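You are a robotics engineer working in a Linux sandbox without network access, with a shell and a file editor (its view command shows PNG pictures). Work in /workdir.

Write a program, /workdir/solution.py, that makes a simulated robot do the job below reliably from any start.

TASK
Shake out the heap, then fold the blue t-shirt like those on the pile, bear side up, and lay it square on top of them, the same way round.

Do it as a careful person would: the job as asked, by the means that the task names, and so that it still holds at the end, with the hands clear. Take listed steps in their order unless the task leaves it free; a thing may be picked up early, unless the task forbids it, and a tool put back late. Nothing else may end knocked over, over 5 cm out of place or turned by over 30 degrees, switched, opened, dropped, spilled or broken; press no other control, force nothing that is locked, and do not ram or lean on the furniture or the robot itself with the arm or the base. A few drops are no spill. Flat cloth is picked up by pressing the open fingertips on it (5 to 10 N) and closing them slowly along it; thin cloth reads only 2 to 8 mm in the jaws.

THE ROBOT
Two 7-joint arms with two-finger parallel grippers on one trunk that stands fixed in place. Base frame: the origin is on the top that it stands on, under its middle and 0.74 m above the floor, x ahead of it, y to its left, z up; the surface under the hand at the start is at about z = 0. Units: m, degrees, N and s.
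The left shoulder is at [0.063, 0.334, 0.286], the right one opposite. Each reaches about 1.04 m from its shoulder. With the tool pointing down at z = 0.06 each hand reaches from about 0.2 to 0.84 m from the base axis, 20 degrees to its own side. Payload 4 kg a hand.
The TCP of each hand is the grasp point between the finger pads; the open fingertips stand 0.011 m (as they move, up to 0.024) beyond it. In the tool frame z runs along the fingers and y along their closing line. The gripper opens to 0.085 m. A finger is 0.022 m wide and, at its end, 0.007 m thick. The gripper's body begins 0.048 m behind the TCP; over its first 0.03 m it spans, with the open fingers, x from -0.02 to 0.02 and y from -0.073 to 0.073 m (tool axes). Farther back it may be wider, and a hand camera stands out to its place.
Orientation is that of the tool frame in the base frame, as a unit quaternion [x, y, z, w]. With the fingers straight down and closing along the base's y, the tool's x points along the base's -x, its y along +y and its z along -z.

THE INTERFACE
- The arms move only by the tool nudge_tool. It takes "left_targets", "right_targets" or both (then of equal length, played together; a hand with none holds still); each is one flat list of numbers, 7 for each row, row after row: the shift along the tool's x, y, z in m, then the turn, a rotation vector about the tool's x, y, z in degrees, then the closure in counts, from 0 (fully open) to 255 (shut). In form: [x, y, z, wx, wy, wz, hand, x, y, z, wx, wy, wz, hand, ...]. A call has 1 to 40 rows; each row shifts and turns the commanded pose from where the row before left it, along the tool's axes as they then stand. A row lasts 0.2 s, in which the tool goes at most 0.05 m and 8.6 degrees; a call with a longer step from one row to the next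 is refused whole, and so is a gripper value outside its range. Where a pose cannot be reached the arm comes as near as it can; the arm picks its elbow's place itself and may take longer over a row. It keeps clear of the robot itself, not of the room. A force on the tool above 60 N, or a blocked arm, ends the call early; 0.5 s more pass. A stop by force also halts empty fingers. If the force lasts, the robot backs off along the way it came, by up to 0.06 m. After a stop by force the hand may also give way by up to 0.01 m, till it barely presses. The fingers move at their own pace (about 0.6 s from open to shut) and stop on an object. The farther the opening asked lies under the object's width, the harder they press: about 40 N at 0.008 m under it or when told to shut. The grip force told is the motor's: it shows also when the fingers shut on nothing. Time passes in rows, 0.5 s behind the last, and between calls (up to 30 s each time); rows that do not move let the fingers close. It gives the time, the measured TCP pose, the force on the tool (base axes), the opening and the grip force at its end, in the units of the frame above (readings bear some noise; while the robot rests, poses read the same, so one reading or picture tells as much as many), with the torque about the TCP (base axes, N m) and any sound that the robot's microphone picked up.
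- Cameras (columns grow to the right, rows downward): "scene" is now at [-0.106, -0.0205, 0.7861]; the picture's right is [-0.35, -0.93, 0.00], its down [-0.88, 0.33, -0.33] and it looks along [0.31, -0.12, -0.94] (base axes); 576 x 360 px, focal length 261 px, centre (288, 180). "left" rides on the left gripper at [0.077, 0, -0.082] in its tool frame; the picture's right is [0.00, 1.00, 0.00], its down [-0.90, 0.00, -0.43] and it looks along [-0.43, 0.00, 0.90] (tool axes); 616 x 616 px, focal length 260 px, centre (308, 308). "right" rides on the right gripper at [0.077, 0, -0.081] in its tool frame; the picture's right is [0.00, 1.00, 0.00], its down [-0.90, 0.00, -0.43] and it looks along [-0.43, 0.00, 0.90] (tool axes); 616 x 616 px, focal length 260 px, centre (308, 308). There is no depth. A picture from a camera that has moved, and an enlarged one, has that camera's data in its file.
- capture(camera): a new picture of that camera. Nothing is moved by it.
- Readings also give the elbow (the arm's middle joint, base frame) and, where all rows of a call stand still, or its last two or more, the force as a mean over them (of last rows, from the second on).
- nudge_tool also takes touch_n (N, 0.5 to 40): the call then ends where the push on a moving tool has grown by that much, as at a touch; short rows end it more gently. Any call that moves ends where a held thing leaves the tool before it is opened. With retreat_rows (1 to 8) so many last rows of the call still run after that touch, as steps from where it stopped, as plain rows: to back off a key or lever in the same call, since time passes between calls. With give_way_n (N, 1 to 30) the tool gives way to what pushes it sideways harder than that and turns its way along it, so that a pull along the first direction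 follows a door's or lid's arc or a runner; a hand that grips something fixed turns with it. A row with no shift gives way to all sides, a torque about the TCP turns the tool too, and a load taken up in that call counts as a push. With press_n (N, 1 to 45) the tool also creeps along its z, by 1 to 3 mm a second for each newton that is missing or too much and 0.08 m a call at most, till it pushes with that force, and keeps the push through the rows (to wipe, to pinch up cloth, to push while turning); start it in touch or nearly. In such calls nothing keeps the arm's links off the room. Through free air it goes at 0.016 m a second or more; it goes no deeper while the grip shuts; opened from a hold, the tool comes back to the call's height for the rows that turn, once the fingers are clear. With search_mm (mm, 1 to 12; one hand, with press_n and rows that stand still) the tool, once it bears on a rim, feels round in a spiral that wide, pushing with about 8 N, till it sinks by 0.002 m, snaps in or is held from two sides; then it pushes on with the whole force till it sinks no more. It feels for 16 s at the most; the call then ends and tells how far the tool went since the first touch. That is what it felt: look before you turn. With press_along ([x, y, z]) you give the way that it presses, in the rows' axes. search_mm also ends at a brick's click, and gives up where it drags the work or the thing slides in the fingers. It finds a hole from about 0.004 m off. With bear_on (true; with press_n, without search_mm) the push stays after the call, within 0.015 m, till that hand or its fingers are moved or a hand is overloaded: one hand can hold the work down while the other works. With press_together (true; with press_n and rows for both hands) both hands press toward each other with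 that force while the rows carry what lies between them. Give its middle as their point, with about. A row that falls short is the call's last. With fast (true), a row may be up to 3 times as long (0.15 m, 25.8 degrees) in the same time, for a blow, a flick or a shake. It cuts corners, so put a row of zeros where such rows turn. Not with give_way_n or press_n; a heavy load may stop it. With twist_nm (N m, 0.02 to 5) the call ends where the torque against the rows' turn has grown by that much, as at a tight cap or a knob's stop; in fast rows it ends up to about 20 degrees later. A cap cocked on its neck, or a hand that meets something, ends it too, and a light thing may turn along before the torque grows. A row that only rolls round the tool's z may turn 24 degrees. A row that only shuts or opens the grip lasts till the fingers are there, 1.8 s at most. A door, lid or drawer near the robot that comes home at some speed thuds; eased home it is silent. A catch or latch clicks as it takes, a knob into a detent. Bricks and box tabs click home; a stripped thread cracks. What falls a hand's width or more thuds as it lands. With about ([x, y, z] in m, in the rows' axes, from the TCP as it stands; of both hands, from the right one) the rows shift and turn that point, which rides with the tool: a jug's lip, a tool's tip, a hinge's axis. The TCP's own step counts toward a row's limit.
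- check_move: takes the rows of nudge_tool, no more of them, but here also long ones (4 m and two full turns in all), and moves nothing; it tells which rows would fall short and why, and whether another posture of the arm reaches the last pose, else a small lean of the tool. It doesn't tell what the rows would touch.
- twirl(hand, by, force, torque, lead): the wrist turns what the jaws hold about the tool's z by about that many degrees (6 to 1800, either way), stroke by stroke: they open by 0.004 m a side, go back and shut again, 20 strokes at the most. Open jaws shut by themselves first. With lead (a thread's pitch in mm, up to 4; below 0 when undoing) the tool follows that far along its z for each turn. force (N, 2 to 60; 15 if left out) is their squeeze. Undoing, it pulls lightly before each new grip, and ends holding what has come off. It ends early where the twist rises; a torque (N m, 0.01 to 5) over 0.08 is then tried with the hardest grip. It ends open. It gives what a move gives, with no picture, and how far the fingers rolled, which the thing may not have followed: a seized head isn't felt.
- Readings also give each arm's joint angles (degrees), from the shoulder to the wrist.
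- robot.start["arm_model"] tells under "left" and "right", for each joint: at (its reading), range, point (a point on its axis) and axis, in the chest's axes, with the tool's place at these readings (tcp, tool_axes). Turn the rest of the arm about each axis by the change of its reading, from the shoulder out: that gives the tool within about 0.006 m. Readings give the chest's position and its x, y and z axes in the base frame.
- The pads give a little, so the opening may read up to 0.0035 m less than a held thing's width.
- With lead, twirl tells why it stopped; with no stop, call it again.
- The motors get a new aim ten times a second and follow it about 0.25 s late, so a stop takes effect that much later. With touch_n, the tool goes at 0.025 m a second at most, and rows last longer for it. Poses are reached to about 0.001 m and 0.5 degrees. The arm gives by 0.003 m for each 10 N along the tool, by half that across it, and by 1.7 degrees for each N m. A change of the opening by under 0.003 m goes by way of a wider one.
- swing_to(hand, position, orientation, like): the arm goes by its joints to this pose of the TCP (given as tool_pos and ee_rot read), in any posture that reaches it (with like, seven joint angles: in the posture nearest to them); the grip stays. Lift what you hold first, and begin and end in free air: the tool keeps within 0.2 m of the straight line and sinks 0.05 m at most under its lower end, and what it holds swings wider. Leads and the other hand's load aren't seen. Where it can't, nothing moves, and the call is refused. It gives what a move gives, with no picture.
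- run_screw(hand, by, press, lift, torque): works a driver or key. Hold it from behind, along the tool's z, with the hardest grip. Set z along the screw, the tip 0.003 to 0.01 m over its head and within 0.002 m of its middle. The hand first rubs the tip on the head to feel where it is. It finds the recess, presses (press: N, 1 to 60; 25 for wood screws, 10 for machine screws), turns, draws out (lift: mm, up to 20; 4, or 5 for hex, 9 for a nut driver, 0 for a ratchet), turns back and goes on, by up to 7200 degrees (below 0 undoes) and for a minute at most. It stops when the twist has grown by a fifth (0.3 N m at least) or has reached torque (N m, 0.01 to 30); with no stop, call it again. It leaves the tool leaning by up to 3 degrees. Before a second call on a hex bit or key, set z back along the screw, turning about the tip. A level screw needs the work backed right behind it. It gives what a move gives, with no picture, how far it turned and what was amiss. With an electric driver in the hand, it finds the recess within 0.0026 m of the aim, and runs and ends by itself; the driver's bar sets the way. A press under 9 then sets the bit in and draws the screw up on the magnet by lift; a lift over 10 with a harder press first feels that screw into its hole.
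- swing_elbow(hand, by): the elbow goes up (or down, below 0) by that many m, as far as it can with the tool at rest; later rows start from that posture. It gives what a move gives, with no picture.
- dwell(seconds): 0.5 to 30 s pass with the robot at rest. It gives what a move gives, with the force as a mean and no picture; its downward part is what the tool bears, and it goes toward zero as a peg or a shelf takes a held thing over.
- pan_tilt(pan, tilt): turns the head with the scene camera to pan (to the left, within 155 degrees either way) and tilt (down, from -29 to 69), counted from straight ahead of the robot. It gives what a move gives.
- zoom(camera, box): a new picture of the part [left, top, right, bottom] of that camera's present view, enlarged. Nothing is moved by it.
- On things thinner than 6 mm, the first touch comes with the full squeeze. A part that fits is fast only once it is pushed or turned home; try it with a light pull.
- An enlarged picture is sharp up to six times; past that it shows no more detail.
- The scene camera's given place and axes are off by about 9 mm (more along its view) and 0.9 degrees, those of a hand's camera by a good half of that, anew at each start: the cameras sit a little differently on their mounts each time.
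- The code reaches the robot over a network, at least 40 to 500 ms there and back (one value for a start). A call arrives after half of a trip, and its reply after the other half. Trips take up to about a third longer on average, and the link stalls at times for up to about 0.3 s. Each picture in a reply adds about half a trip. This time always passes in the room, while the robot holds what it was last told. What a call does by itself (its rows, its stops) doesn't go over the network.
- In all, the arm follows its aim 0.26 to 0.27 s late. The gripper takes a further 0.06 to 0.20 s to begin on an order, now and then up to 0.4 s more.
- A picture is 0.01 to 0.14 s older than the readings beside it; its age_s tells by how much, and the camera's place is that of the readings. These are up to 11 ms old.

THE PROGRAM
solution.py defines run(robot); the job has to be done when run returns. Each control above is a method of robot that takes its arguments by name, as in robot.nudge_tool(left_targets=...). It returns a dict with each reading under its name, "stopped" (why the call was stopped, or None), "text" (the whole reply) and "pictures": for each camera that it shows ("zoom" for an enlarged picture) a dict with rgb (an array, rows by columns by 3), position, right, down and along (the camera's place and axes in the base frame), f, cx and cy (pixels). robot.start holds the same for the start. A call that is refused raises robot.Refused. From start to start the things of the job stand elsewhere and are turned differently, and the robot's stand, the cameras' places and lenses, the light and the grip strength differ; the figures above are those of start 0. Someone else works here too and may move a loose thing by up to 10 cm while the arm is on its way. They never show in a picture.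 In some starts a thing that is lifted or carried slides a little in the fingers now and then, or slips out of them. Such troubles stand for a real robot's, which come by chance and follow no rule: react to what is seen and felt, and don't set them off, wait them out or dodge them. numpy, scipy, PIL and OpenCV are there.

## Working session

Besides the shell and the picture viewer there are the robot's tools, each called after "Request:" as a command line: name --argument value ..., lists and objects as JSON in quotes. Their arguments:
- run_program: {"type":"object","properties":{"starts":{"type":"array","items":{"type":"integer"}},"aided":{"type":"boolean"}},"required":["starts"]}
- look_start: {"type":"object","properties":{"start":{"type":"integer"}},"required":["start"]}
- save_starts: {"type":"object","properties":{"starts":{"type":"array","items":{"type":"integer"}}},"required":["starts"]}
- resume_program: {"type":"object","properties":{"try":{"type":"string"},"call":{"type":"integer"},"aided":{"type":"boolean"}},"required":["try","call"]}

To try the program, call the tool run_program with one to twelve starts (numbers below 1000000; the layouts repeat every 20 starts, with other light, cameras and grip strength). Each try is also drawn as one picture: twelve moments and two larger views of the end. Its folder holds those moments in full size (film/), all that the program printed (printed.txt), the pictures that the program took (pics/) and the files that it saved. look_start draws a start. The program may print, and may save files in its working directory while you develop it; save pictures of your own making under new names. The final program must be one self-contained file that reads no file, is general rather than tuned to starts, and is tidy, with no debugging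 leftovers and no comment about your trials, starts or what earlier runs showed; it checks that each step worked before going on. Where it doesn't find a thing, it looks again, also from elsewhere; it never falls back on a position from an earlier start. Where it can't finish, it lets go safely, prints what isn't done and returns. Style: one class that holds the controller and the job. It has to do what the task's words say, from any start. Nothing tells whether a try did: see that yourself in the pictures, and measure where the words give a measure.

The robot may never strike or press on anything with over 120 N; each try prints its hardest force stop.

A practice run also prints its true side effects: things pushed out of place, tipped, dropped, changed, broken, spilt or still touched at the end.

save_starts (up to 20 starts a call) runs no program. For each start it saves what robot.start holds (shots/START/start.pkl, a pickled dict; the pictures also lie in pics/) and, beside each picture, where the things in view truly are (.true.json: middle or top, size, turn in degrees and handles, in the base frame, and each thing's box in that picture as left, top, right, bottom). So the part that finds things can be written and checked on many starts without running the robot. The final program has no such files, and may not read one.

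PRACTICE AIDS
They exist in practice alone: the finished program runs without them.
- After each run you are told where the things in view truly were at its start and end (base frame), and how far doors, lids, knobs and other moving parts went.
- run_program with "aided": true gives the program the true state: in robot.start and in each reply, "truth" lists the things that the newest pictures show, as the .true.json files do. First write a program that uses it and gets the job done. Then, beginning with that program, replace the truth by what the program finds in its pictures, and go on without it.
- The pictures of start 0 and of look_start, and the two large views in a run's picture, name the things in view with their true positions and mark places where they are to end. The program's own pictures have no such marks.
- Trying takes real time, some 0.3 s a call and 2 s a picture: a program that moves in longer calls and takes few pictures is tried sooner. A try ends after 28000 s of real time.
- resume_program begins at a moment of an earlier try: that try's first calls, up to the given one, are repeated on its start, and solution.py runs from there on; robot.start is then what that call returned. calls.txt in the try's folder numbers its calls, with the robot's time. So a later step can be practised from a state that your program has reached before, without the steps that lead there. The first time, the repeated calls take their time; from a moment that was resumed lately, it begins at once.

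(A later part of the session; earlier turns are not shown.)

View /workdir/pics/a.png

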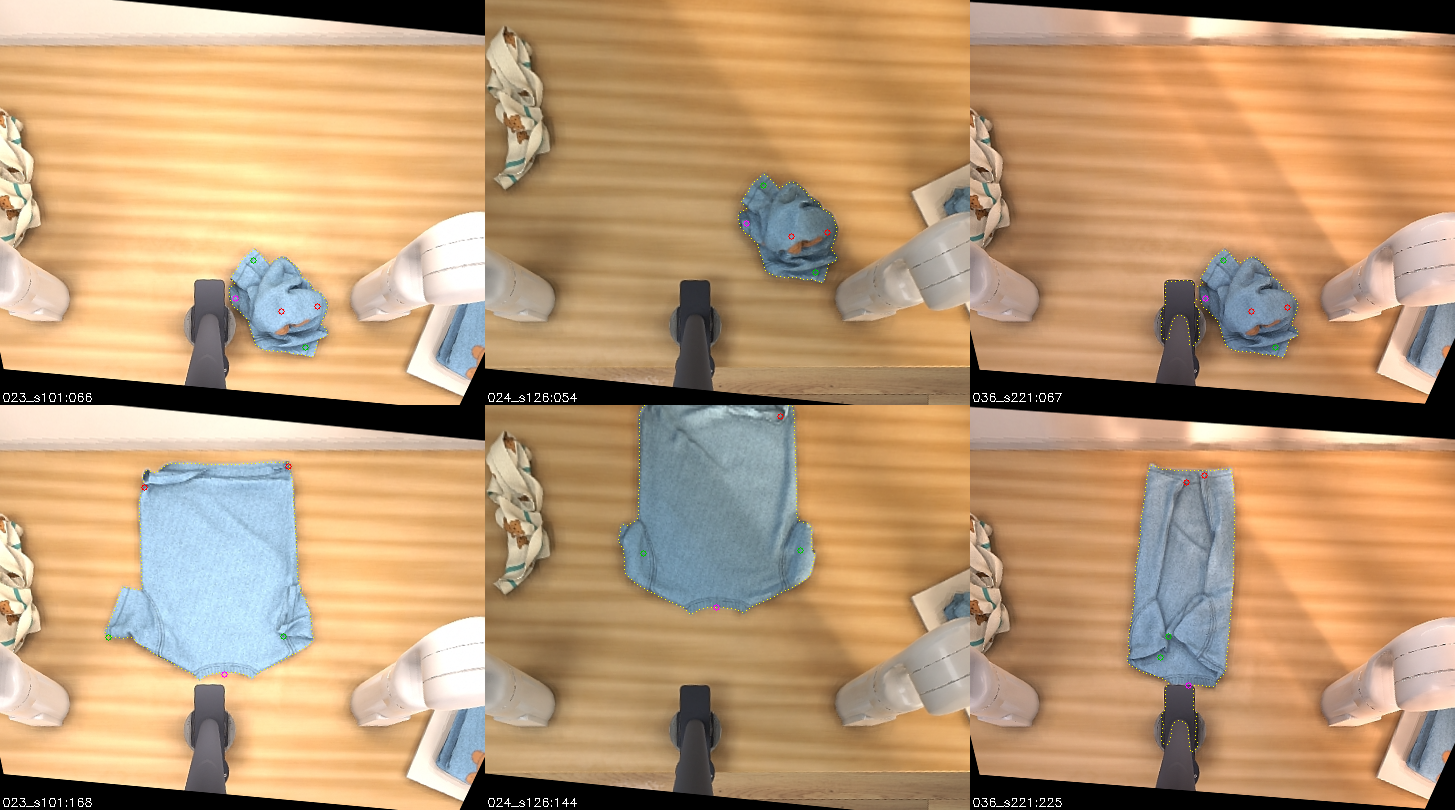

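```bash
cd /workdir && cat build.sh && cat src/00_head.py && cat src/init.txt && cat src/30_vision.py
```

```text
#!/bin/bash
# usage: build.sh [experiment file]; without one the final program is built
cd /workdir
python3 - "$@" <<'P'
import sys,glob,pickle
s=''.join(open(f).read() for f in sorted(glob.glob('src/[0-8]*.py')))
try: init=open('src/init.txt').read()
except FileNotFoundError: init=''
s=s.replace('#INIT\n',init).rstrip('\n')+'\n'
open('dev/core.py','w').write(s)
if len(sys.argv)>1:
    s+=open('dev/devtools.py').read().replace('__ARM__',repr(pickle.load(open('shots/0/start.pkl','rb'))['arm_model']))+''.join(open(f).read() for f in sys.argv[1:])
else:
    import re
    s=re.sub(r' *if packet:\n *self\.note\(.*\n','',s)
    s=re.sub(r'except Trouble as trouble:\n *self\.note\(.*\n','except Trouble:\n',s)
    s=re.sub(r'(?m)^ *self\.note(_map)?\(.*\n','',s)
    s+='\n\ndef run(robot):\n    ShirtFolder(robot).run()\n'
open('solution.py','w').write(s)
compile(s,'solution.py','exec')
P
"""Shake out a crumpled t-shirt, fold it like those on the pile and stack it on them."""
import contextlib
import itertools

import cv2
import numpy as np
from scipy import interpolate, ndimage, optimize
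from scipy.spatial.transform import Rotation

LEFT, RIGHT = HANDS = ("left", "right")
OTHER = {LEFT: RIGHT, RIGHT: LEFT}
SIDE = {LEFT: 1, RIGHT: -1}
UP = np.array([0.0, 0.0, 1.0])
OPEN, AJAR, LOOSE, SHUT = 0, 140, 180, 255
FINGERTIP = 0.023  # how far the nearly shut fingers stand out beyond the TCP

WIDTH, LENGTH = 0.312, 0.425  # of the flat shirt's body
PILE_WIDTH, PILE_LENGTH, PILE_TOP = 0.189, 0.229, 0.051
FLAP = (WIDTH - PILE_WIDTH) / 2  # how much of each side is folded in
TAB = 0.026  # how much of an edge the jaws take in
HANG = 0.44  # the height from which the shirt hangs clear of the table

# The shelf that overhangs the table: how far it stands out of the wall, and its underside.
SHELF_DEPTH, SHELF_Z = 0.30, 0.645
# The box round the handle of the door beside the table, x counted from the wall.
DOOR_HANDLE = np.array([(-0.07, 0.55, 0.28), (0.1, 1.0, 0.33)])
# Balls that wrap an arm: (from joint, to joint, share of the way, radius) ...
ARM_BALLS = [(0, 1, -0.7, 0.05), (0, 1, 0.0, 0.05), (0, 1, 1.0, 0.075),
             (1, 3, 0.25, 0.06), (1, 3, 0.45, 0.052), (1, 3, 0.65, 0.052), (1, 3, 0.83, 0.062),
             (1, 3, 1.0, 0.07), (3, 5, 0.2, 0.06), (3, 5, 0.4, 0.052), (3, 5, 0.6, 0.045),
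             (3, 5, 0.8, 0.046), (3, 5, 1.0, 0.052), (5, 6, 0.4, 0.045), (5, 6, 0.8, 0.042)]
# ... and its gripper with the cameras: (x, y, z from the fingertips in tool axes, radius).
HAND_BALLS = np.array([(0, 0, -0.158, 0.043), (0, 0, -0.108, 0.04), (0.05, 0.025, -0.173, 0.028),
                       (0.05, -0.025, -0.173, 0.028), (0.08, 0, -0.115, 0.026),
                       (-0.052, 0, -0.138, 0.026), (0, 0.03, -0.078, 0.026),
                       (0, -0.03, -0.078, 0.026), (0, 0, -0.035, 0.016)])
RADII = np.r_[[ball[3] for ball in ARM_BALLS], HAND_BALLS[:, 3]]
# The post that carries the head, with its foot plate: (x, y, z, radius).
POST = np.array([(0, 0, 0.03, 0.055), (0.05, 0, 0.09, 0.04), (-0.06, 0, 0.08, 0.05)]
                + [(-0.02 * i, 0, 0.12 + 0.09 * i, 0.05) for i in range(8)]
                + [(-0.14, 0, 0.86, 0.13)])

# Maps of the table are indexed [x, y]: their cell size, first cell and shape.
CELL, ORIGIN, MAP_SHAPE = 0.002, np.array([-0.26, -0.9]), (560, 780)
GRID = ORIGIN + CELL * np.moveaxis(np.indices(MAP_SHAPE), 0, -1)


class Trouble(Exception):
    """A step did not work out."""


class NoRoom(Trouble):
    """A step was not begun, because the arms have no room for it."""


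def unit(vector):
    return np.asarray(vector, float) / np.linalg.norm(vector)


def at(place, z):
    """The point at height z over a place on the table."""
    return np.array([place[0], place[1], z], float)


def course(degrees):
    return np.array([np.cos(np.radians(degrees)), np.sin(np.radians(degrees))])


def bearing(vector):
    return float(np.degrees(np.arctan2(vector[1], vector[0])))


def wrap(degrees):
    return (degrees + 180) % 360 - 180


def spot(frame, along, across):
    """A place given along, and to the left of, a frame (origin, direction) on the table."""
    origin, (x, y) = frame
    return origin + np.multiply.outer(along, [x, y]) + np.multiply.outer(across, [-y, x])


def within(frame, places):
    """How far places lie along, and to the left of, a frame."""
    origin, (x, y) = frame
    return (places - origin) @ [x, y], (places - origin) @ [-y, x]


def aim(heading, lean=0.0, roll=0.0):
    """Tool axes with the fingers leaned from straight down toward a heading.

    With no roll the hand's camera is on the heading's side and the jaws close across it.
    """
    turn = Rotation.from_euler("ZYZ", [heading, -lean, roll], degrees=True)
    return turn.as_matrix() @ np.diag([1.0, -1.0, -1.0])


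def rotation(vectors):
    """Rotation matrices for an array of rotation vectors."""
    turns = Rotation.from_rotvec(np.reshape(vectors, (-1, 3)))
    return turns.as_matrix().reshape(*np.shape(vectors), 3)


def turn_between(start, end):
    """Rotation vector, in the axes of start, that turns start into end."""
    return Rotation.from_matrix(np.swapaxes(start, -1, -2) @ end).as_rotvec()


def project(picture, points):
    rays = np.asarray(points) - picture["position"]
    depth = np.maximum(rays @ picture["along"], 1e-6)
    return np.stack([picture["cx"] + picture["f"] * (rays @ picture["right"]) / depth,
                     picture["cy"] + picture["f"] * (rays @ picture["down"]) / depth], -1)


def colours_at(picture, points):
    """What a picture shows at a 2-D array of points; black where they are out of view."""
    pixels = np.clip(project(picture, points) - 0.5, -9, 9999).astype(np.float32)
    return cv2.remap(np.ascontiguousarray(picture["rgb"]), pixels, None, cv2.INTER_LINEAR)


def from_above(picture, z=0.0):
    return colours_at(picture, np.dstack([GRID, np.full(MAP_SHAPE, z)]))


def sample(field, places):
    cells = np.moveaxis((np.asarray(places) - ORIGIN) / CELL, -1, 0)
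    return ndimage.map_coordinates(field, cells, output=float, order=1, mode="nearest")


def disc(radius):
    return cv2.getStructuringElement(cv2.MORPH_ELLIPSE, (2 * radius + 1, 2 * radius + 1))


def morph(mask, operation, radius):
    return cv2.morphologyEx(mask.astype(np.uint8), operation, disc(radius)) > 0


def area_of(mask):
    return mask.sum() * CELL ** 2


def largest(mask):
    labels, count = ndimage.label(mask)
    return labels == 1 + np.bincount(labels.ravel())[1:].argmax() if count else mask


def resample(polygon, step):
    """Evenly spaced points round a closed polygon."""
    closed = np.vstack([polygon, polygon[:1]])
    length = np.r_[0, np.cumsum(np.linalg.norm(np.diff(closed, axis=0), axis=1))]
    marks = np.arange(0, length[-1], step)
    return np.stack([np.interp(marks, length, column) for column in closed.T], 1)


def outline_of(mask):
    """The rim of a mask as places 4 mm apart, counter-clockwise."""
    rims, _ = cv2.findContours(mask.astype(np.uint8), cv2.RETR_EXTERNAL, cv2.CHAIN_APPROX_NONE)
    rim = ORIGIN + CELL * max(rims, key=len)[:, 0, ::-1]
    if cv2.contourArea(rim.astype(np.float32), oriented=True) < 0:
        rim = rim[::-1]
    return resample(ndimage.gaussian_filter1d(rim, 1.0, axis=0, mode="wrap"), 0.004)


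def corners_of(outline):
    """The points that stick out of an outline: (tip, direction into the cloth, sharpness)."""
    ahead, behind = (np.roll(outline, shift, 0) - outline for shift in (-7, 7))
    bend = np.degrees(np.arctan2(behind[:, 1] * ahead[:, 0] - behind[:, 0] * ahead[:, 1],
                                 -(ahead * behind).sum(1)))
    peaks = (bend == ndimage.maximum_filter1d(bend, 13, mode="wrap")) & (bend > 35)
    return [(outline[k], unit(unit(ahead[k]) + unit(behind[k])), bend[k])
            for k in np.flatnonzero(peaks)]


        self.mount = np.zeros(6)
        self.wood = None
        self.pile = None
        self.lane = 0.0
        self.reached_pile = False
        self.refolds = 0
    # ------------------------------------------------------------------ seeing

    def corrected(self, picture, mount=None):
        """A head camera picture with the camera's true seat on its mount worked in."""
        mount = self.mount if mount is None else mount
        axes = np.array([picture["right"], picture["down"], picture["along"]]).T
        right, down, along = (axes @ Rotation.from_rotvec(mount[3:]).as_matrix()).T
        return dict(picture, position=picture["position"] + axes @ mount[:3],
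                    right=right, down=down, along=along)

    def capture(self, camera):
        return self.call("capture", camera=camera)["pictures"][camera]

    def close_up(self, points):
        """An enlarged head camera picture that holds all the points."""
        pixels = project(self.corrected(self.head), points)
        size = self.head["rgb"].shape[1::-1]
        box = [int(edge) for edge in np.r_[np.clip(pixels.min(0), 0, size),
                                           np.clip(pixels.max(0) + 1, 0, size)]]
        return self.corrected(self.call("zoom", camera="scene", box=box)["pictures"]["zoom"])

    @staticmethod
    def tints(rgb):
        """Blueness and redness, both independent of brightness."""
        red, green, blue = np.moveaxis(np.log(cv2.GaussianBlur(rgb.astype(np.float32), (0, 0), 0.8) + 5), -1, 0)
        return np.dstack([blue - red, red - 1.6 * green + 0.6 * blue])

    def wood_in(self, rgb, place):
        """The tints of the table round a place, as this camera sees them in this light."""
        tints = self.tints(rgb)[(np.linalg.norm(GRID - place, axis=-1) < 0.33) & rgb.all(-1)]
        return np.median(tints[tints[:, 0] < np.percentile(tints[:, 0], 10) + 0.25], axis=0)

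    def survey(self):
        """Learn the table's colour and find the wall; tell where the wood is bare."""
        self.head = self.capture("scene")
        rgb = from_above(self.corrected(self.head))
        self.wood = self.wood_in(rgb, (0.2, -0.1))
        bare = (self.tints(rgb)[..., 0] - self.wood[0] < 0.22) & rgb.all(-1)
        edge = bare[:-12] & bare[5:-7] & ~bare[6:-6] & ~bare[12:] & rgb.all(-1)[12:]
        ahead = GRID[6:-6, 0, 0]
        votes = ndimage.gaussian_filter1d(edge.sum(1) * 1.0 * (ahead > 0.4), 2.5)
        if votes.max() < 6:
            raise Trouble("the table's far edge is not to be seen")
        self.wall = float(ahead[votes.argmax()])
        return bare

    def sight_fingertips(self, hand):
        """Find a shut hand's fingertips in a close-up: (picture, their place, their pixel)."""
        tip, axes = self.measured(hand)
        picture = self.close_up(tip + 0.09 * np.vstack([np.eye(3), -np.eye(3)]))

        def block(half_x, half_y, start, end):
            corners = [tip + axes @ [x, y, z] for x in (-half_x, half_x)
                       for y in (-half_y, half_y) for z in (start, end)]
            hull = cv2.convexHull(np.round(16 * (project(picture, corners) - 0.5)).astype(np.int32))
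            return cv2.fillConvexPoly(np.zeros(red.shape, np.float32), hull, 1.0, shift=4)

        red = cv2.GaussianBlur(picture["rgb"][..., 0].astype(np.float32), (0, 0), 1)
        grey = (self.tints(picture["rgb"])[..., 0] - self.wood[0] - 0.1) / 0.15
        dark = np.clip(np.maximum((0.65 - red / np.median(red)) / 0.2, grey), 0, 1)
        pattern = 2 * block(0.011, 0.007, -0.023, 0.001) - block(0.017, 0.013, -0.019, 0.009)
        left, top, width, height = cv2.boundingRect((pattern != 0).astype(np.uint8))
        match = cv2.matchTemplate(dark, pattern[top:top + height, left:left + width], cv2.TM_CCORR)
        rows, columns = np.indices(match.shape)
        leeway = 0.05 * picture["f"] / np.linalg.norm(tip - picture["position"])
        match[np.hypot(columns - left, rows - top) > leeway] = 0
        row, column = np.unravel_index(match.argmax(), match.shape)
        return picture, tip, project(picture, tip) + [column - left, row - top]

    def calibrate(self, bare):
        """Find the head camera's seat by showing it the fingertips over bare wood."""
        spots = GRID[ndimage.distance_transform_edt(bare) * CELL > 0.1]
        sights = []
        far = self.wall - 0.13
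        for wishes in ([(far, 0.2), (far, -0.35)], [(0.18, 0.1), (0.3, -0.33)], [(0.4, 0.05), (0.4, -0.25)]):
            for hand, wish in zip(HANDS, wishes):
                place = spots[np.linalg.norm(spots - wish, axis=1).argmin()]
                ways = [[{hand: (at(place, z), aim(heading * SIDE[hand], 35)), "stiff": (2, 2, 2)}
                         for z in (0.125, 0.03)] for heading in (-85, -110)]
                try:
                    high, low = self.approach(ways)[1]
                    self.move({hand: (*high[hand], SHUT)}, low, {"rows": 3})
                except Trouble:
                    continue
                sights.append(self.sight_fingertips(hand))
                self.move(high)
        if len(sights) < 4:
            raise Trouble("the head camera could not be calibrated")

        def misses(mount):
            return np.concatenate([(project(self.corrected(picture, mount), tip) - pixel)
                                   / picture["f"] / 0.002 for picture, tip, pixel in sights])

        def residuals(mount):
            return np.r_[np.arcsinh(misses(mount)), mount / [0.01, 0.01, 0.015, 0.016, 0.016, 0.016]]

        self.mount = optimize.least_squares(residuals, np.zeros(6), x_scale=0.01).x
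        self.note("calibration", self.mount, misses(self.mount))

    def cloth_in(self, rgb, wood, allowed):
        """Masks of the largest piece of blue cloth and of its bear in a map."""
        blueness, redness = np.moveaxis(self.tints(rgb) - wood, -1, 0)
        core = morph((blueness > 0.77) & allowed & rgb.all(-1), cv2.MORPH_OPEN, 1)
        blue = morph(core, cv2.MORPH_DILATE, 2) & (blueness > 0.5)
        orange = morph((cv2.GaussianBlur(redness, (0, 0), 1.2) > 0.075) & (blueness < 0.4),
                       cv2.MORPH_OPEN, 2)
        near = ndimage.binary_fill_holes(morph(blue, cv2.MORPH_CLOSE, 30))
        mask = largest(ndimage.binary_fill_holes(morph(blue | orange & near, cv2.MORPH_CLOSE, 2)))
        return mask, morph(mask & (blueness < 0.35), cv2.MORPH_OPEN, 3)

    def shirt_in(self, rgb, wood, allowed):
        """The shape of the blue cloth in a map of the table."""
        mask, bear = self.cloth_in(rgb, wood, allowed)
        self.note_map(rgb, mask, bear)
        if area_of(mask) < 0.008:
            raise Trouble("the shirt is not to be seen")
        return dict(mask=mask, bear=bear, outline=outline_of(mask), middle=GRID[mask].mean(0))

    def look(self):
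        """Take the hands out of the way and map the shirt as it lies on the table."""
        self.park()
        picture = self.close_up([(x, y, 0) for x in (-0.08, self.wall + 0.02) for y in (-0.5, 0.38)])
        return self.shirt_in(from_above(picture, 0.004), self.wood, (GRID[..., 0] < self.wall + 0.03)
                             & (np.linalg.norm(GRID - self.pile[0], axis=-1) > 0.2))

    @staticmethod
    def packet_of(shirt):
        """A folded shirt with its size and its frame (middle, way to the collar); None without a bear."""
        solid = morph(shirt["mask"], cv2.MORPH_OPEN, 8)
        if area_of(solid) < 0.02:
            return None
        mask = cv2.fillConvexPoly(np.zeros(MAP_SHAPE), cv2.convexHull(np.argwhere(solid.T)), 1) > 0
        bear = largest(morph(mask & ~shirt["mask"] | shirt["bear"], cv2.MORPH_OPEN, 4))
        if area_of(bear) < 0.0015:
            return None
        outline = outline_of(mask)
        middle, size, angle = cv2.minAreaRect(outline.astype(np.float32))
        quarters = round(wrap(bearing(middle - GRID[bear].mean(0)) - angle) / 90)
        return dict(shirt, bear=bear, outline=outline, size=np.roll(size, quarters),
                    frame=(np.array(middle), course(angle + 90 * quarters)))

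    @staticmethod
    def body_of(shirt, width=WIDTH, laid_out=False):
        """The hem's middle and the way to the neck, if the lower body lies flat; else None.

        Of a shirt that has been laid out it is known that the hem is toward the wall.
        """
        mask = shirt["mask"]
        depth = CELL * (ndimage.distance_transform_edt(mask) - ndimage.distance_transform_edt(~mask))
        rim = np.array([(0, across) for across in np.linspace(-0.42, 0.42, 16) * width]
                       + [(along, side * width / 2) for side in (1, -1)
                          for along in np.linspace(0.03, 0.18, 10)])

        def misses(pose):
            return sample(depth, spot((pose[:2], course(pose[2])), *rim.T))

        tips = [corner[0] for corner in corners_of(shirt["outline"])]
        guesses = [[*shirt["middle"] + [0.2, 0], 180]] if laid_out else [
            [*(a + b) / 2, bearing(b - a) + 90] for a, b in itertools.permutations(tips, 2)
            if abs(np.linalg.norm(b - a) - width) < 0.06
            and (shirt["middle"] - a) @ course(bearing(b - a) + 90) > 0.08]
        if not guesses:
            return None
        best = min((optimize.least_squares(misses, guess, loss="soft_l1", f_scale=0.006, x_scale=[0.01, 0.01, 3])
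                    for guess in guesses), key=lambda fit: fit.cost)
        body = best.x[:2], course(best.x[2])
        along, across = within(body, GRID)
        inside = (along > 0.012) & (along < 0.19) & (np.abs(across) < width / 2 - 0.015)
        beside = (along < 0.17) & ((along < -0.015) | (np.abs(across) > width / 2 + 0.02))
        amiss = area_of((inside & ~mask) | (beside & mask))
        return body if amiss < (0.003 if laid_out else 0.002) else None

    def look_hanging(self):
        """How far the shirt hangs down between the hands, and how much bear (m²) it shows."""
        left, right = (self.goal[hand][0] for hand in HANDS)
        drop = np.arange(0, left[2] + 0.06, CELL)
        across = np.linspace(left, right, int(np.linalg.norm(left - right) / CELL))
        plane = across - drop[:, None, None] * UP
        picture = self.close_up([plane[i, j] + offset for i in (0, -1) for j in (0, -1)
                                 for offset in ([0, 0.08, 0.05], [0, -0.08, 0])])
        mask, bear = self.cloth_in(colours_at(picture, plane), self.wood, True)
        if not mask.any():
            raise Trouble("nothing hangs between the hands")
        return drop[mask.any(1)].max(), area_of(bear[drop > 0.08])

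    def look_down(self, place, z, allowed=True):
        """Map the cloth round a place, at height z, with the right hand's camera."""
        self.approach([[{RIGHT: (at(place - 0.09 * course(heading), 0.26), aim(heading, 30)),
                         "stiff": (3, 3, 1)}] for heading in (120, 150, 180, 210, 240)])
        self.move({RIGHT: (None, None, OPEN)}, {"rows": 3})
        rgb = from_above(self.capture(RIGHT), z)
        self.move({RIGHT: (None, None, LOOSE)})
        return self.shirt_in(rgb, self.wood_in(rgb, place + [0.08, 0.12]),
                             (np.linalg.norm(GRID - place, axis=-1) < 0.3) & allowed)

    def off_pile(self, margin):
        """The map's cells that are farther than a margin from the pile."""
        along, across = within(self.pile, GRID)
        return (np.abs(along) > PILE_LENGTH / 2 + margin) | (np.abs(across) > PILE_WIDTH / 2 + margin)

    def find_pile(self):
        """Measure the pile's middle and the way to its collar, from straight above it."""
        places = [np.array([self.wall - back, -0.57]) for back in (0.5, 0.3, 0.68)]
        for place in ([self.pile[0]] if self.pile else []) + places:
            for _ in range(3):
                seen = None
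                with contextlib.suppress(Trouble):
                    seen = self.packet_of(self.look_down(place, PILE_TOP))
                if seen is None:
                    break
                moved, place = np.linalg.norm(seen["frame"][0] - place), seen["frame"][0]
                self.note("pile", place, bearing(seen["frame"][1]), seen["size"])
                if moved < 0.04 and np.abs(seen["size"] - [PILE_LENGTH, PILE_WIDTH]).max() < 0.035:
                    self.pile = seen["frame"]
                    return
        raise Trouble("the pile is not to be seen")
```

```bash
cd /workdir && cat src/50_job.py
```

```text
    # ------------------------------------------------------------------ the job

    def get_ready(self):
        """Find the wall, the free part of the table and the pile."""
        self.call("pan_tilt", pan=-5, tilt=60)
        self.survey()
        self.move({hand: (None, None, LOOSE) for hand in HANDS})
        for hand in HANDS:
            self.duck(hand)
        self.park()
        bare = self.survey()
        taken = GRID[morph(~bare, cv2.MORPH_OPEN, 4) & (GRID > 0.22).all(-1) & (GRID[..., 0] < self.wall - 0.05)]
        self.lane = np.clip(taken[:, 1].min(initial=1) - 0.36, -0.08, -0.01)
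        self.note("lane", self.wall, self.lane)
        self.calibrate(bare)
        self.survey()
        self.find_pile()

    def recover(self):
        """After a mishap, put down what is still held and get the hands clear."""
        holding = [hand for hand in HANDS if self.holds(hand) and self.goal[hand][0][2] > 0.2]
        busy = [hand for hand in HANDS if self.grip[hand] == SHUT or self.goal[hand][0][2] < 0.1]
        if holding:
            with contextlib.suppress(Trouble):
                self.move(*(self.station({hand: self.middle(z) + [0, 0.2 * SIDE[hand], 0] for hand in busy},
                                         {hand: self.heading(hand) for hand in busy}) for z in (0.25, 0.03)))
        if busy:
            with contextlib.suppress(Trouble):
                self.move({hand: (None, None, LOOSE) for hand in busy})
                self.let_go(*busy)

    def persist(self, step, times):
        """Do a step, and begin it anew where it goes wrong."""
        for _ in range(times - 1):
            try:
                return step()
            except Trouble as trouble:
                self.note("again", step.__name__, trouble)
                self.recover()
        return step()

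    def heading(self, hand):
        """The side that a hand's camera would be on with the fingers set upright."""
        axes = self.goal[hand][1]
        return bearing([axes[0, 0] - axes[1, 1], axes[1, 0] + axes[0, 1]])

    @staticmethod
    def lies_ready(shirt, body, slack):
        """Whether the shirt lies at full size, less a share of slack, bear down and neck toward the robot."""
        along, across = within(body, shirt["outline"])
        shoulders = [along[np.abs(across - out) < 0.005].max(initial=0) for out in (-0.085, 0.085)]
        return (area_of(shirt["bear"]) < 0.0005 and abs(wrap(bearing(body[1]) - 180)) < 15
                and min(shoulders) > (LENGTH - 0.02) * (1 - slack)
                and area_of(shirt["mask"]) > 0.127 * (1 - 1.5 * slack))

    def fetch(self):
        """Look for the shirt with a hand's camera, and carry it to the free table."""
        place, z = None, 0.0
        for view in (spot(self.pile, 0.15, 0), np.array([0.36, -0.4]), self.middle(0)[:2]):
            with contextlib.suppress(Trouble):
                depth = ndimage.distance_transform_edt(self.look_down(view, 0.02, self.off_pile(0.04))["mask"])
                place = GRID.reshape(-1, 2)[depth.argmax()]
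                break
        if place is None and self.reached_pile:
            place, z = spot(self.pile, 0.04, 0), PILE_TOP + 0.005
        if place is None:
            raise Trouble("the shirt is not to be seen")
        stops = at(place, 0.2), at((0.4, -0.45), 0.26), self.middle(0.3), self.middle(0.05) + [0, 0.12, 0]
        self.move(*self.pinch([self.descent({RIGHT: place}, {RIGHT: heading}, z)
                               + [self.station({RIGHT: stop}, {RIGHT: heading}) for stop in stops]
                               for heading in (90, -90, 0, 180)])[1])
        self.let_go(RIGHT)
        self.reached_pile = False

    def find_shirt(self):
        """Map the shirt on the free table, after fetching it there if need be."""
        with contextlib.suppress(Trouble):
            shirt = self.look()
            if shirt["middle"][1] > -0.36:
                return shirt
        self.fetch()
        return self.look()

    def corner_pairs(self, tips, left_at, by_hem):
        """Pairs of corners to shake the shirt by, the best first, without the one just left.

        Sharp corners far apart open it most; those a body's width apart may be the hem's.
        """
        pairs = []
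        for (a, _, sharp_a), (b, _, sharp_b) in itertools.combinations(tips, 2):
            gap = np.linalg.norm(a - b)
            fresh = any(all(np.linalg.norm(tip - place) > 0.11 for place in left_at) for tip in (a, b))
            if fresh and by_hem and 0.15 < gap < 0.31:
                pairs.append((sharp_a + sharp_b + self.random.uniform(0, 20), a, b))
            if fresh and not by_hem and gap > 0.27:
                pairs.append((1000 * gap + min(sharp_a, 90) + min(sharp_b, 90), a, b))
        return [pair[1:] for pair in sorted(pairs, key=lambda pair: -pair[0])]

    def single_grips(self, shirt, tips):
        """Places to lift the shirt by with one hand, the best first."""
        tips = tips + [(shirt["middle"], self.random.uniform(0, 180), 0)]
        return [tip[:2] for tip in sorted(tips, key=lambda tip: (
            0.3 * abs(tip[0][0] - 0.4) - np.linalg.norm(tip[0] - shirt["middle"])
            - 0.0005 * min(tip[2], 90) + self.random.uniform(0, 0.02)))]

    def spread(self):
        """Shake the shirt out till it lies flat and ready for folding."""
        left_at, by_corners, by_hem, misses = [], 0, 0, 0
        for shakes in range(24):
            shirt = self.persist(self.find_shirt, 3)
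            body = self.body_of(shirt)
            self.note("spread", bool(body), area_of(shirt["mask"]), body and within(body, shirt["outline"])[0].max())
            if body and self.lies_ready(shirt, body, 0.004 * shakes):
                return
            tips = [(tip + (TAB + 0.015 * (misses % 4)) * inward, bearing(inward), sharpness)
                    for tip, inward, sharpness in corners_of(shirt["outline"])]
            steps = []
            if body and by_hem < 5:
                steps += [(self.shake_out, spot(body, 0.004 + 0.008 * (misses % 3), np.array([1, -1]) * (WIDTH / 2 - 0.016)), True)]
            if by_corners in (2, 4):
                steps += [(self.shake_out, pair, True) for pair in self.corner_pairs(tips, left_at, True)[:2]]
            if by_corners < 6:
                steps += [(self.shake_out, pair, False) for pair in self.corner_pairs(tips, left_at, False)[:2]]
            steps += [(self.draw_out, *grip) for grip in self.single_grips(shirt, tips)]
            try:
                left_at, misses = self.first_with_room(steps), 0
                by_corners, by_hem = (by_corners + (not body), by_hem + bool(body)) if left_at else (0, 0)
            except Trouble as trouble:
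                self.note("trouble", trouble)
                left_at, misses = [], misses + 1
                self.recover()
        raise Trouble("the shirt could not be shaken out flat")

    def fold(self, edges, crease, height, land):
        path, landed = self.arc(edges, crease, height, land)
        self.move(*self.take_edges(edges, path), pace=0.025)
        self.check_hold(*edges)
        self.smooth_off({hand: outward for hand, (_, outward) in landed.items()})

    def fold_side(self, shirt, body, hand, width):
        """Lay the side that is toward a hand, with its sleeve, over onto the back."""
        side = -SIDE[hand]
        outward = bearing(body[1]) + 90 * side
        along, across = within(body, shirt["outline"])
        sleeve = shirt["outline"][np.argmax(side * across + 0.25 * along - (along < 0.2))]
        edge = (side * across)[along < 0.04].max()
        hem = spot(body, 0.018, side * np.clip(edge, width / 2 - 0.025, width / 2 + 0.01))
        crease = spot(body, 0, side * (width / 2 - FLAP - 0.004)), body[1]
        self.first_with_room((self.fold, {hand: (hem, outward + slant), OTHER[hand]: (sleeve, outward + slant)},
                              crease, 0.3, 0.018) for slant in (0, 15, -15))

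    def fold_top(self, shirt, body):
        """Lay the top over onto the hem, which brings the bear up."""
        cells = GRID[shirt["mask"]]
        along = within(body, cells)[0]
        lower, upper = cells[along < 0.12].mean(0), cells[along > along.max() - 0.12].mean(0)
        strip, neck = (upper, unit(upper - lower)), bearing(upper - lower)
        along, across = within(strip, shirt["outline"])

        def shoulder(out):
            return spot(strip, along[np.abs(across - out) < 0.004].max(initial=along.max() - 0.04), out)

        to_wall = self.wall - spot(strip, along.max(), 0)[0]
        crease = spot(strip, along.max() - min(PILE_LENGTH + 0.007, to_wall / 2), 0), course(neck + 90)
        self.first_with_room(
            (self.fold, {hand: (shoulder(-out * side), neck - slant * side) for hand, side in SIDE.items()},
             crease, 0.26, 0.024) for out, slant in ((0.078, 55), (0.082, 70), (0.078, 40)))

    def sides_folded(self, shirt):
        """How many sides of the shirt lie folded in, and the frame of its body."""
        for count in range(3):
            width = WIDTH - count * FLAP
            body = self.body_of(shirt, width, laid_out=True)
            if body:
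                along, across = within(body, shirt["outline"])
                self.note("sides", count, across.min() + width / 2, across.max() - width / 2, along.max())
                if along.max() > LENGTH - 0.07 and all(
                        (-SIDE[hand] * across).max() < width / 2 + 0.04 for hand in HANDS[:count]):
                    return count, body
        raise Trouble("the shirt did not fold as it should")

    def folded(self, shirt):
        """The shirt as a packet, if it has the pile's size and shows its bear; else None."""
        packet = self.packet_of(shirt)
        if packet:
            self.note("packet", packet["size"], bearing(packet["frame"][1]), area_of(packet["bear"]))
        if (packet and np.abs(packet["size"] - [PILE_LENGTH, PILE_WIDTH]).max() < 0.05
                and area_of(packet["bear"]) > 0.003):
            return packet
        return None

    def fold_up(self):
        """Fold both sides in and then the top down, looking at the result of each fold."""
        self.note("sleeves")
        for _ in range(8):
            shirt = self.look()
            packet = self.folded(shirt)
            if packet:
                return packet
            count, body = self.sides_folded(shirt)
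            try:
                if count < 2:
                    self.fold_side(shirt, body, HANDS[count], WIDTH - count * FLAP)
                else:
                    self.fold_top(shirt, body)
            except Trouble as trouble:
                self.note("trouble", trouble)
                self.recover()
        raise Trouble("the shirt could not be folded")

    def check_neat(self, packet):
        """Have a packet that is not square folded anew, but no more than twice."""
        self.note("fill", area_of(packet["mask"]) / packet["size"].prod())
        if area_of(packet["mask"]) < 0.855 * packet["size"].prod() and self.refolds < 2:
            self.refolds += 1
            raise Trouble("the folded shirt is not square")

    def slide_path(self, fold):
        """The path on which the packet, drawn by the middle of its fold, ends square on the pile.

        The packet trails like a cart, so the path is laid out for its axle. The hand rises
        before the pile, so that the packet's corners clear the pile's edge.
        """
        axle = 0.15
        end, corner = axle - PILE_LENGTH / 2 + 0.006, spot(self.pile, 0.28, 0.012)
        stops = [spot(fold, axle, 0), spot(fold, axle - 0.1, 0),
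                 np.array([max(corner[0] + 0.07, 0.32), max(corner[1] + 0.1, self.pile[0][1] + 0.05)]),
                 corner, spot(self.pile, end, 0.005)]
        track = interpolate.BSpline([0, 0, 0, 1, 2, 3, 3, 3], stops, 2)
        path = []
        for share in np.linspace(0, 3, 22)[1:]:
            ahead = unit(track(share, 1))
            place = track(share) + (axle - TAB) * ahead
            z = np.interp(np.linalg.norm(place - spot(self.pile, end - axle + TAB, 0)),
                          [0, 0.06, 0.12, 0.26, 0.34], [0.072, 0.115, 0.155, 0.11, 0.025])
            path.append(({RIGHT: at(place, z)}, {RIGHT: bearing(-ahead) - bearing(fold[1])}))
        return path

    def stack(self):
        """Draw the folded shirt onto the pile."""
        self.find_pile()
        packet = self.folded(self.look())
        if packet is None or abs(bearing(packet["frame"][1]) - 30) > 70:
            raise Trouble("the folded shirt does not lie ready")
        frame = packet["middle"], packet["frame"][1]
        along, across = within(frame, packet["outline"])
        fold = spot(frame, along[np.abs(across) < 0.015].min() + 0.002, 0), frame[1]
        way = self.take_edges({RIGHT: (fold[0], bearing(-fold[1]))}, self.slide_path(fold), rounded=True)
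        self.reached_pile = True
        self.move(*way, pace=0.025)
        self.check_hold(RIGHT)
        self.smooth_off({RIGHT: bearing(-self.pile[1])})

    def smooth_out(self):
        """Stroke the stacked shirt outward from its middle, where drawing it leaves a trough."""
        way = self.approach([
            [{RIGHT: (at(spot(self.pile, along, 0), PILE_TOP + z), aim(bearing(self.pile[1]) + turn, 20)),
              "stiff": (10, 1, 10)} for along in (-0.025, 0.02, 0.065) for z in (0.07, 0.028)]
            for turn in (180, 0)])[1]
        for high, low in zip(way[::2], way[1::2]):
            self.move(dict(high, **{RIGHT: (*high[RIGHT], LOOSE)}), low)
            self.move({"rows": 8}, {RIGHT: (low[RIGHT][0] - 0.01 * UP, None, OPEN), "rows": 7}, {"rows": 2},
                      press_n=2.5, press_along=(-UP @ self.goal[RIGHT][1]).tolist())
            self.move(high)
        self.let_go(RIGHT)

    def check_stack(self):
        """See that the shirt lies on the pile, square, bear up and the same way round."""
        top = self.folded(self.look_down(self.pile[0], PILE_TOP + 0.02))
        if top is None:
            raise Trouble("the shirt does not lie folded on the pile")
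        along, across = within(self.pile, GRID[top["bear"]])
        slant = np.degrees(np.arctan2(2 * np.cov(along, across)[0, 1], along.var() - across.var())) / 2
        overhang = area_of(top["mask"] & self.off_pile(0.03))
        self.note("stacked", along.mean(), across.mean(), slant, overhang)
        if not (-0.08 < along.mean() < 0 and abs(across.mean()) < 0.03 and abs(slant) < 20 and overhang < 0.001):
            raise Trouble("the shirt does not lie square on the pile")

    def do_job(self):
        self.spread()
        self.check_neat(self.fold_up())
        self.persist(self.stack, 2)
        with contextlib.suppress(Trouble):
            self.persist(self.smooth_out, 2)
        self.persist(self.check_stack, 2)

    def run(self):
        try:
            self.persist(self.get_ready, 3)
            self.persist(self.do_job, 5)
        except Trouble as trouble:
            self.recover()
            print(f"The shirt is not folded and stacked as asked: {trouble}.")
        if self.wall:
            with contextlib.suppress(Trouble):
                self.park()
```

```bash
cd /workdir && cat src/40_handle.py
```

```text
    # ------------------------------------------------------------------ handling cloth

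    def descent(self, places, headings, z=0.0):
        """The two stations, high and low, by which hands come down on places."""
        low = self.station({hand: np.array([min(place[0], self.wall - 0.03), place[1], z + 0.012])
                            for hand, place in places.items()}, headings, True)
        return [{hand: (place + 0.1 * UP, axes) for hand, (place, axes) in low.items()},
                dict(low, stiff=(30, 2, 30))]

    def pinch(self, ways, drift=None):
        """Pinch the cloth where one of the ways comes down; tell its index and further stations.

        A hand with a drift moves by it as the jaws close, so that one finger can stay put.
        """
        index, (high, low, *further) = self.approach(ways)
        hands = [hand for hand in HANDS if hand in low]
        drift = {hand: at((drift or {}).get(hand, (0, 0)), 0) for hand in hands}
        for force, deeper in ((6, 0.0), (9, 0.6)):
            places = {hand: low[hand][0] + deeper * drift[hand] for hand in hands}
            self.move({hand: (*high[hand], AJAR) for hand in hands},
                      dict({hand: (places[hand], low[hand][1]) for hand in hands}, stiff=low["stiff"]))
            shut = {hand: (places[hand] + drift[hand], None, SHUT) for hand in hands}
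            self.move({"rows": 2}, dict(shut, rows=5, stiff=(30, 30, 30)), {}, press_n=force)
            hands = [hand for hand in hands if not self.holds(hand)]
            if not hands:
                return index, further
        raise Trouble(f"the {hands[0]} hand caught no cloth")

    def check_hold(self, *hands):
        for hand in hands:
            if not self.holds(hand):
                raise Trouble(f"the {hand} hand holds no cloth")

    def let_go(self, *hands):
        """Open the jaws a little and rise from the cloth."""
        self.move({**{hand: (None, None, LOOSE) for hand in hands}, "rows": 2},
                  {hand: () for hand in hands},
                  {hand: (self.goal[hand][0] + 0.1 * UP * (self.goal[hand][0][2] < 0.15),) for hand in hands})

    def shake(self, hands, stroke, times):
        self.check_hold(*hands)
        targets = {}
        for hand in hands:
            step = np.asarray(stroke) @ self.goal[hand][1]
            targets[hand + "_targets"] = [float(number) for sign in (1, 0, -1, 0) * times
                                          for number in (*sign * step, 0, 0, 0, SHUT)]
        if self.call("nudge_tool", fast=True, **targets)["stopped"]:
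            self.goal.update({hand: self.measured(hand) for hand in hands})
        self.check_hold(*hands)

    def middle(self, z):
        """A point over the middle of the free part of the table."""
        return np.array([min(self.wall - 0.23, 0.42), self.lane, z])

    def draw_out(self, place, inward):
        """Lift the shirt at one place, shake it loose and trail it across the free table."""
        ways = []
        for hand, heading in itertools.product(HANDS, (inward, inward + 180)):
            carry = {hand: min((90, -90), key=lambda h: abs(wrap(h - heading)))}
            stops = [self.middle(z) + [0.02, SIDE[hand] * y, 0] for y, z in
                     ((0, 0.32), (-0.04, 0.48), (-0.2, 0.46), (0, 0.25), (0.2, 0.05), (0.25, 0.02))]
            ways.append(self.descent({hand: place}, {hand: heading})
                        + [self.station({hand: at(place, 0.16)}, {hand: heading})]
                        + [self.station({hand: stop}, carry) for stop in stops])
        index, way = self.pinch(ways)
        hand = HANDS[index // 2]
        self.move(*way[:3])
        self.shake([hand], [0, 0, -0.1], 2)
        self.move(dict(way[3], pace=0.02), *way[4:])
        self.let_go(hand)
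        return []

    def pair(self, middle, span, facing, cameras):
        """A station with the hands a span apart, the left one toward the bearing facing."""
        offset = at(course(facing), 0) * span / 2
        return self.station({LEFT: middle + offset, RIGHT: middle - offset},
                            {hand: facing + cameras[hand] for hand in HANDS})

    def laying(self, span, cameras, length):
        """Stations that lay hanging cloth down, the hands going toward the wall."""
        last = self.middle(0.035)
        last[0] = min(self.wall - 0.06, last[0] + length / 2)
        first = np.array([max(last[0] - length - 0.04, 0.11), last[1], length - 0.035])
        return [self.pair(stop, span, 90, cameras) for stop in (first + 0.055 * UP, *np.linspace(first, last, 5))]

    def turning(self, span, cameras, way_round):
        """Stations that lay hanging cloth down so far turned that the hands can change places."""
        return [self.pair(self.middle(z) + [0, y, 0], span, 90 + way_round * turn, cameras)
                for y, z, turn in ((-0.15, 0.42, 30), (-0.08, 0.3, 60), (0.04, 0.16, 90), (0.2, 0.035, 105))]

    def shake_out(self, places, by_hem):
        """Shake the shirt out between both hands and lay it down; tell where the hands left it."""
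        left, right = sorted(places, key=lambda place: -place[1])
        facing, gap = bearing(left - right), np.linalg.norm(left - right)
        span = max(gap - 0.004, 0.255) if by_hem else gap + 0.015
        lift = np.linspace([*(left + right) / 2, 0.16, gap - 0.01, facing], [*self.middle(HANG), span, 90], 3)
        choices = [dict(zip(HANDS, turns)) for turns in
                   ((180, 0), (0, 180), (0, 0), (180, 180), (-90, -90), (90, 90))]
        index, way = self.pinch([
            self.descent({LEFT: left, RIGHT: right}, {hand: facing + cameras[hand] for hand in HANDS})
            + [self.pair(stop[:3], *stop[3:], cameras) for stop in lift]
            + self.laying(span, cameras, LENGTH if by_hem else 0.33) for cameras in choices])
        cameras = choices[index]
        self.move(*way[:3])
        self.shake(HANDS, [0.07, 0, -0.04], 2)
        self.call("dwell", seconds=0.5)
        length, bear = self.look_hanging()
        self.note("hanging", span, length, bear)
        way = self.laying(span, cameras, LENGTH if by_hem else min(length, 0.4))
        if by_hem and bear > 0.001:
            way = max((self.turning(span, cameras, way_round) for way_round in (1, -1)),
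                      key=lambda option: self.from_here(option)[0])
        self.move(*way, pace=0.035)
        left_at = [self.goal[hand][0][:2] for hand in HANDS]
        self.let_go(*HANDS)
        return left_at

    def take_edges(self, edges, path, rounded=False):
        """Gather up edges, given as (place, outward bearing); tell the stations of the path.

        The path lists (fingertip places, turns of the jaws since the pinch) for the hands.
        A rounded edge is met aslant from outside, so that the jaws close round its crest.
        """
        ways = []
        for sides in itertools.product((90, -90), repeat=len(edges)):
            headings = {hand: edges[hand][1] + side for hand, side in zip(edges, sides)}
            starts = {hand: place - (TAB - 0.017) * course(outward) for hand, (place, outward) in edges.items()}
            high, low = self.descent(starts, headings)
            if rounded:
                high = {hand: (low[hand][0] + at(0.07 * course(outward), 0.07), low[hand][1])
                        for hand, (_, outward) in edges.items()}
            ways.append([high, low] + [self.station(places, {hand: headings[hand] + turns[hand] for hand in edges})
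                                       for places, turns in path])
        return self.pinch(ways, {hand: -0.017 * course(edges[hand][1]) for hand in edges})[1]

    @staticmethod
    def arc(edges, crease, height, land):
        """The path on which held edges go over a crease (a frame), and the edges as they land."""
        landed, path = {}, []
        for hand, (place, outward) in edges.items():
            along, across = within(crease, place)
            landed[hand] = spot(crease, along, -across), 2 * bearing(crease[1]) - outward
        for angle in np.radians([40, 75, 110, 145, 180]):
            share, places, turns = (1 - np.cos(angle)) / 2, {}, {}
            for hand in edges:
                start, end = (place - TAB * course(outward) for place, outward in (edges[hand], landed[hand]))
                rise = height * np.linalg.norm(end - start) * np.sin(angle)
                places[hand] = at(start + share * (end - start), land + rise)
                turns[hand] = share * wrap(landed[hand][1] + 180 - edges[hand][1])
            path.append((places, turns))
        return path, landed

    def smooth_off(self, outwards):
        """Let go of edges and stroke them flat in doing so."""
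        self.move({**{hand: (None, None, 205) for hand in outwards}, "rows": 2}, {hand: () for hand in outwards},
                  {hand: (self.goal[hand][0] + at(0.03 * course(outward), 0.003),)
                   for hand, outward in outwards.items()}, pace=0.012)
        self.move({hand: (self.goal[hand][0] + 0.1 * UP,) for hand in outwards})
```

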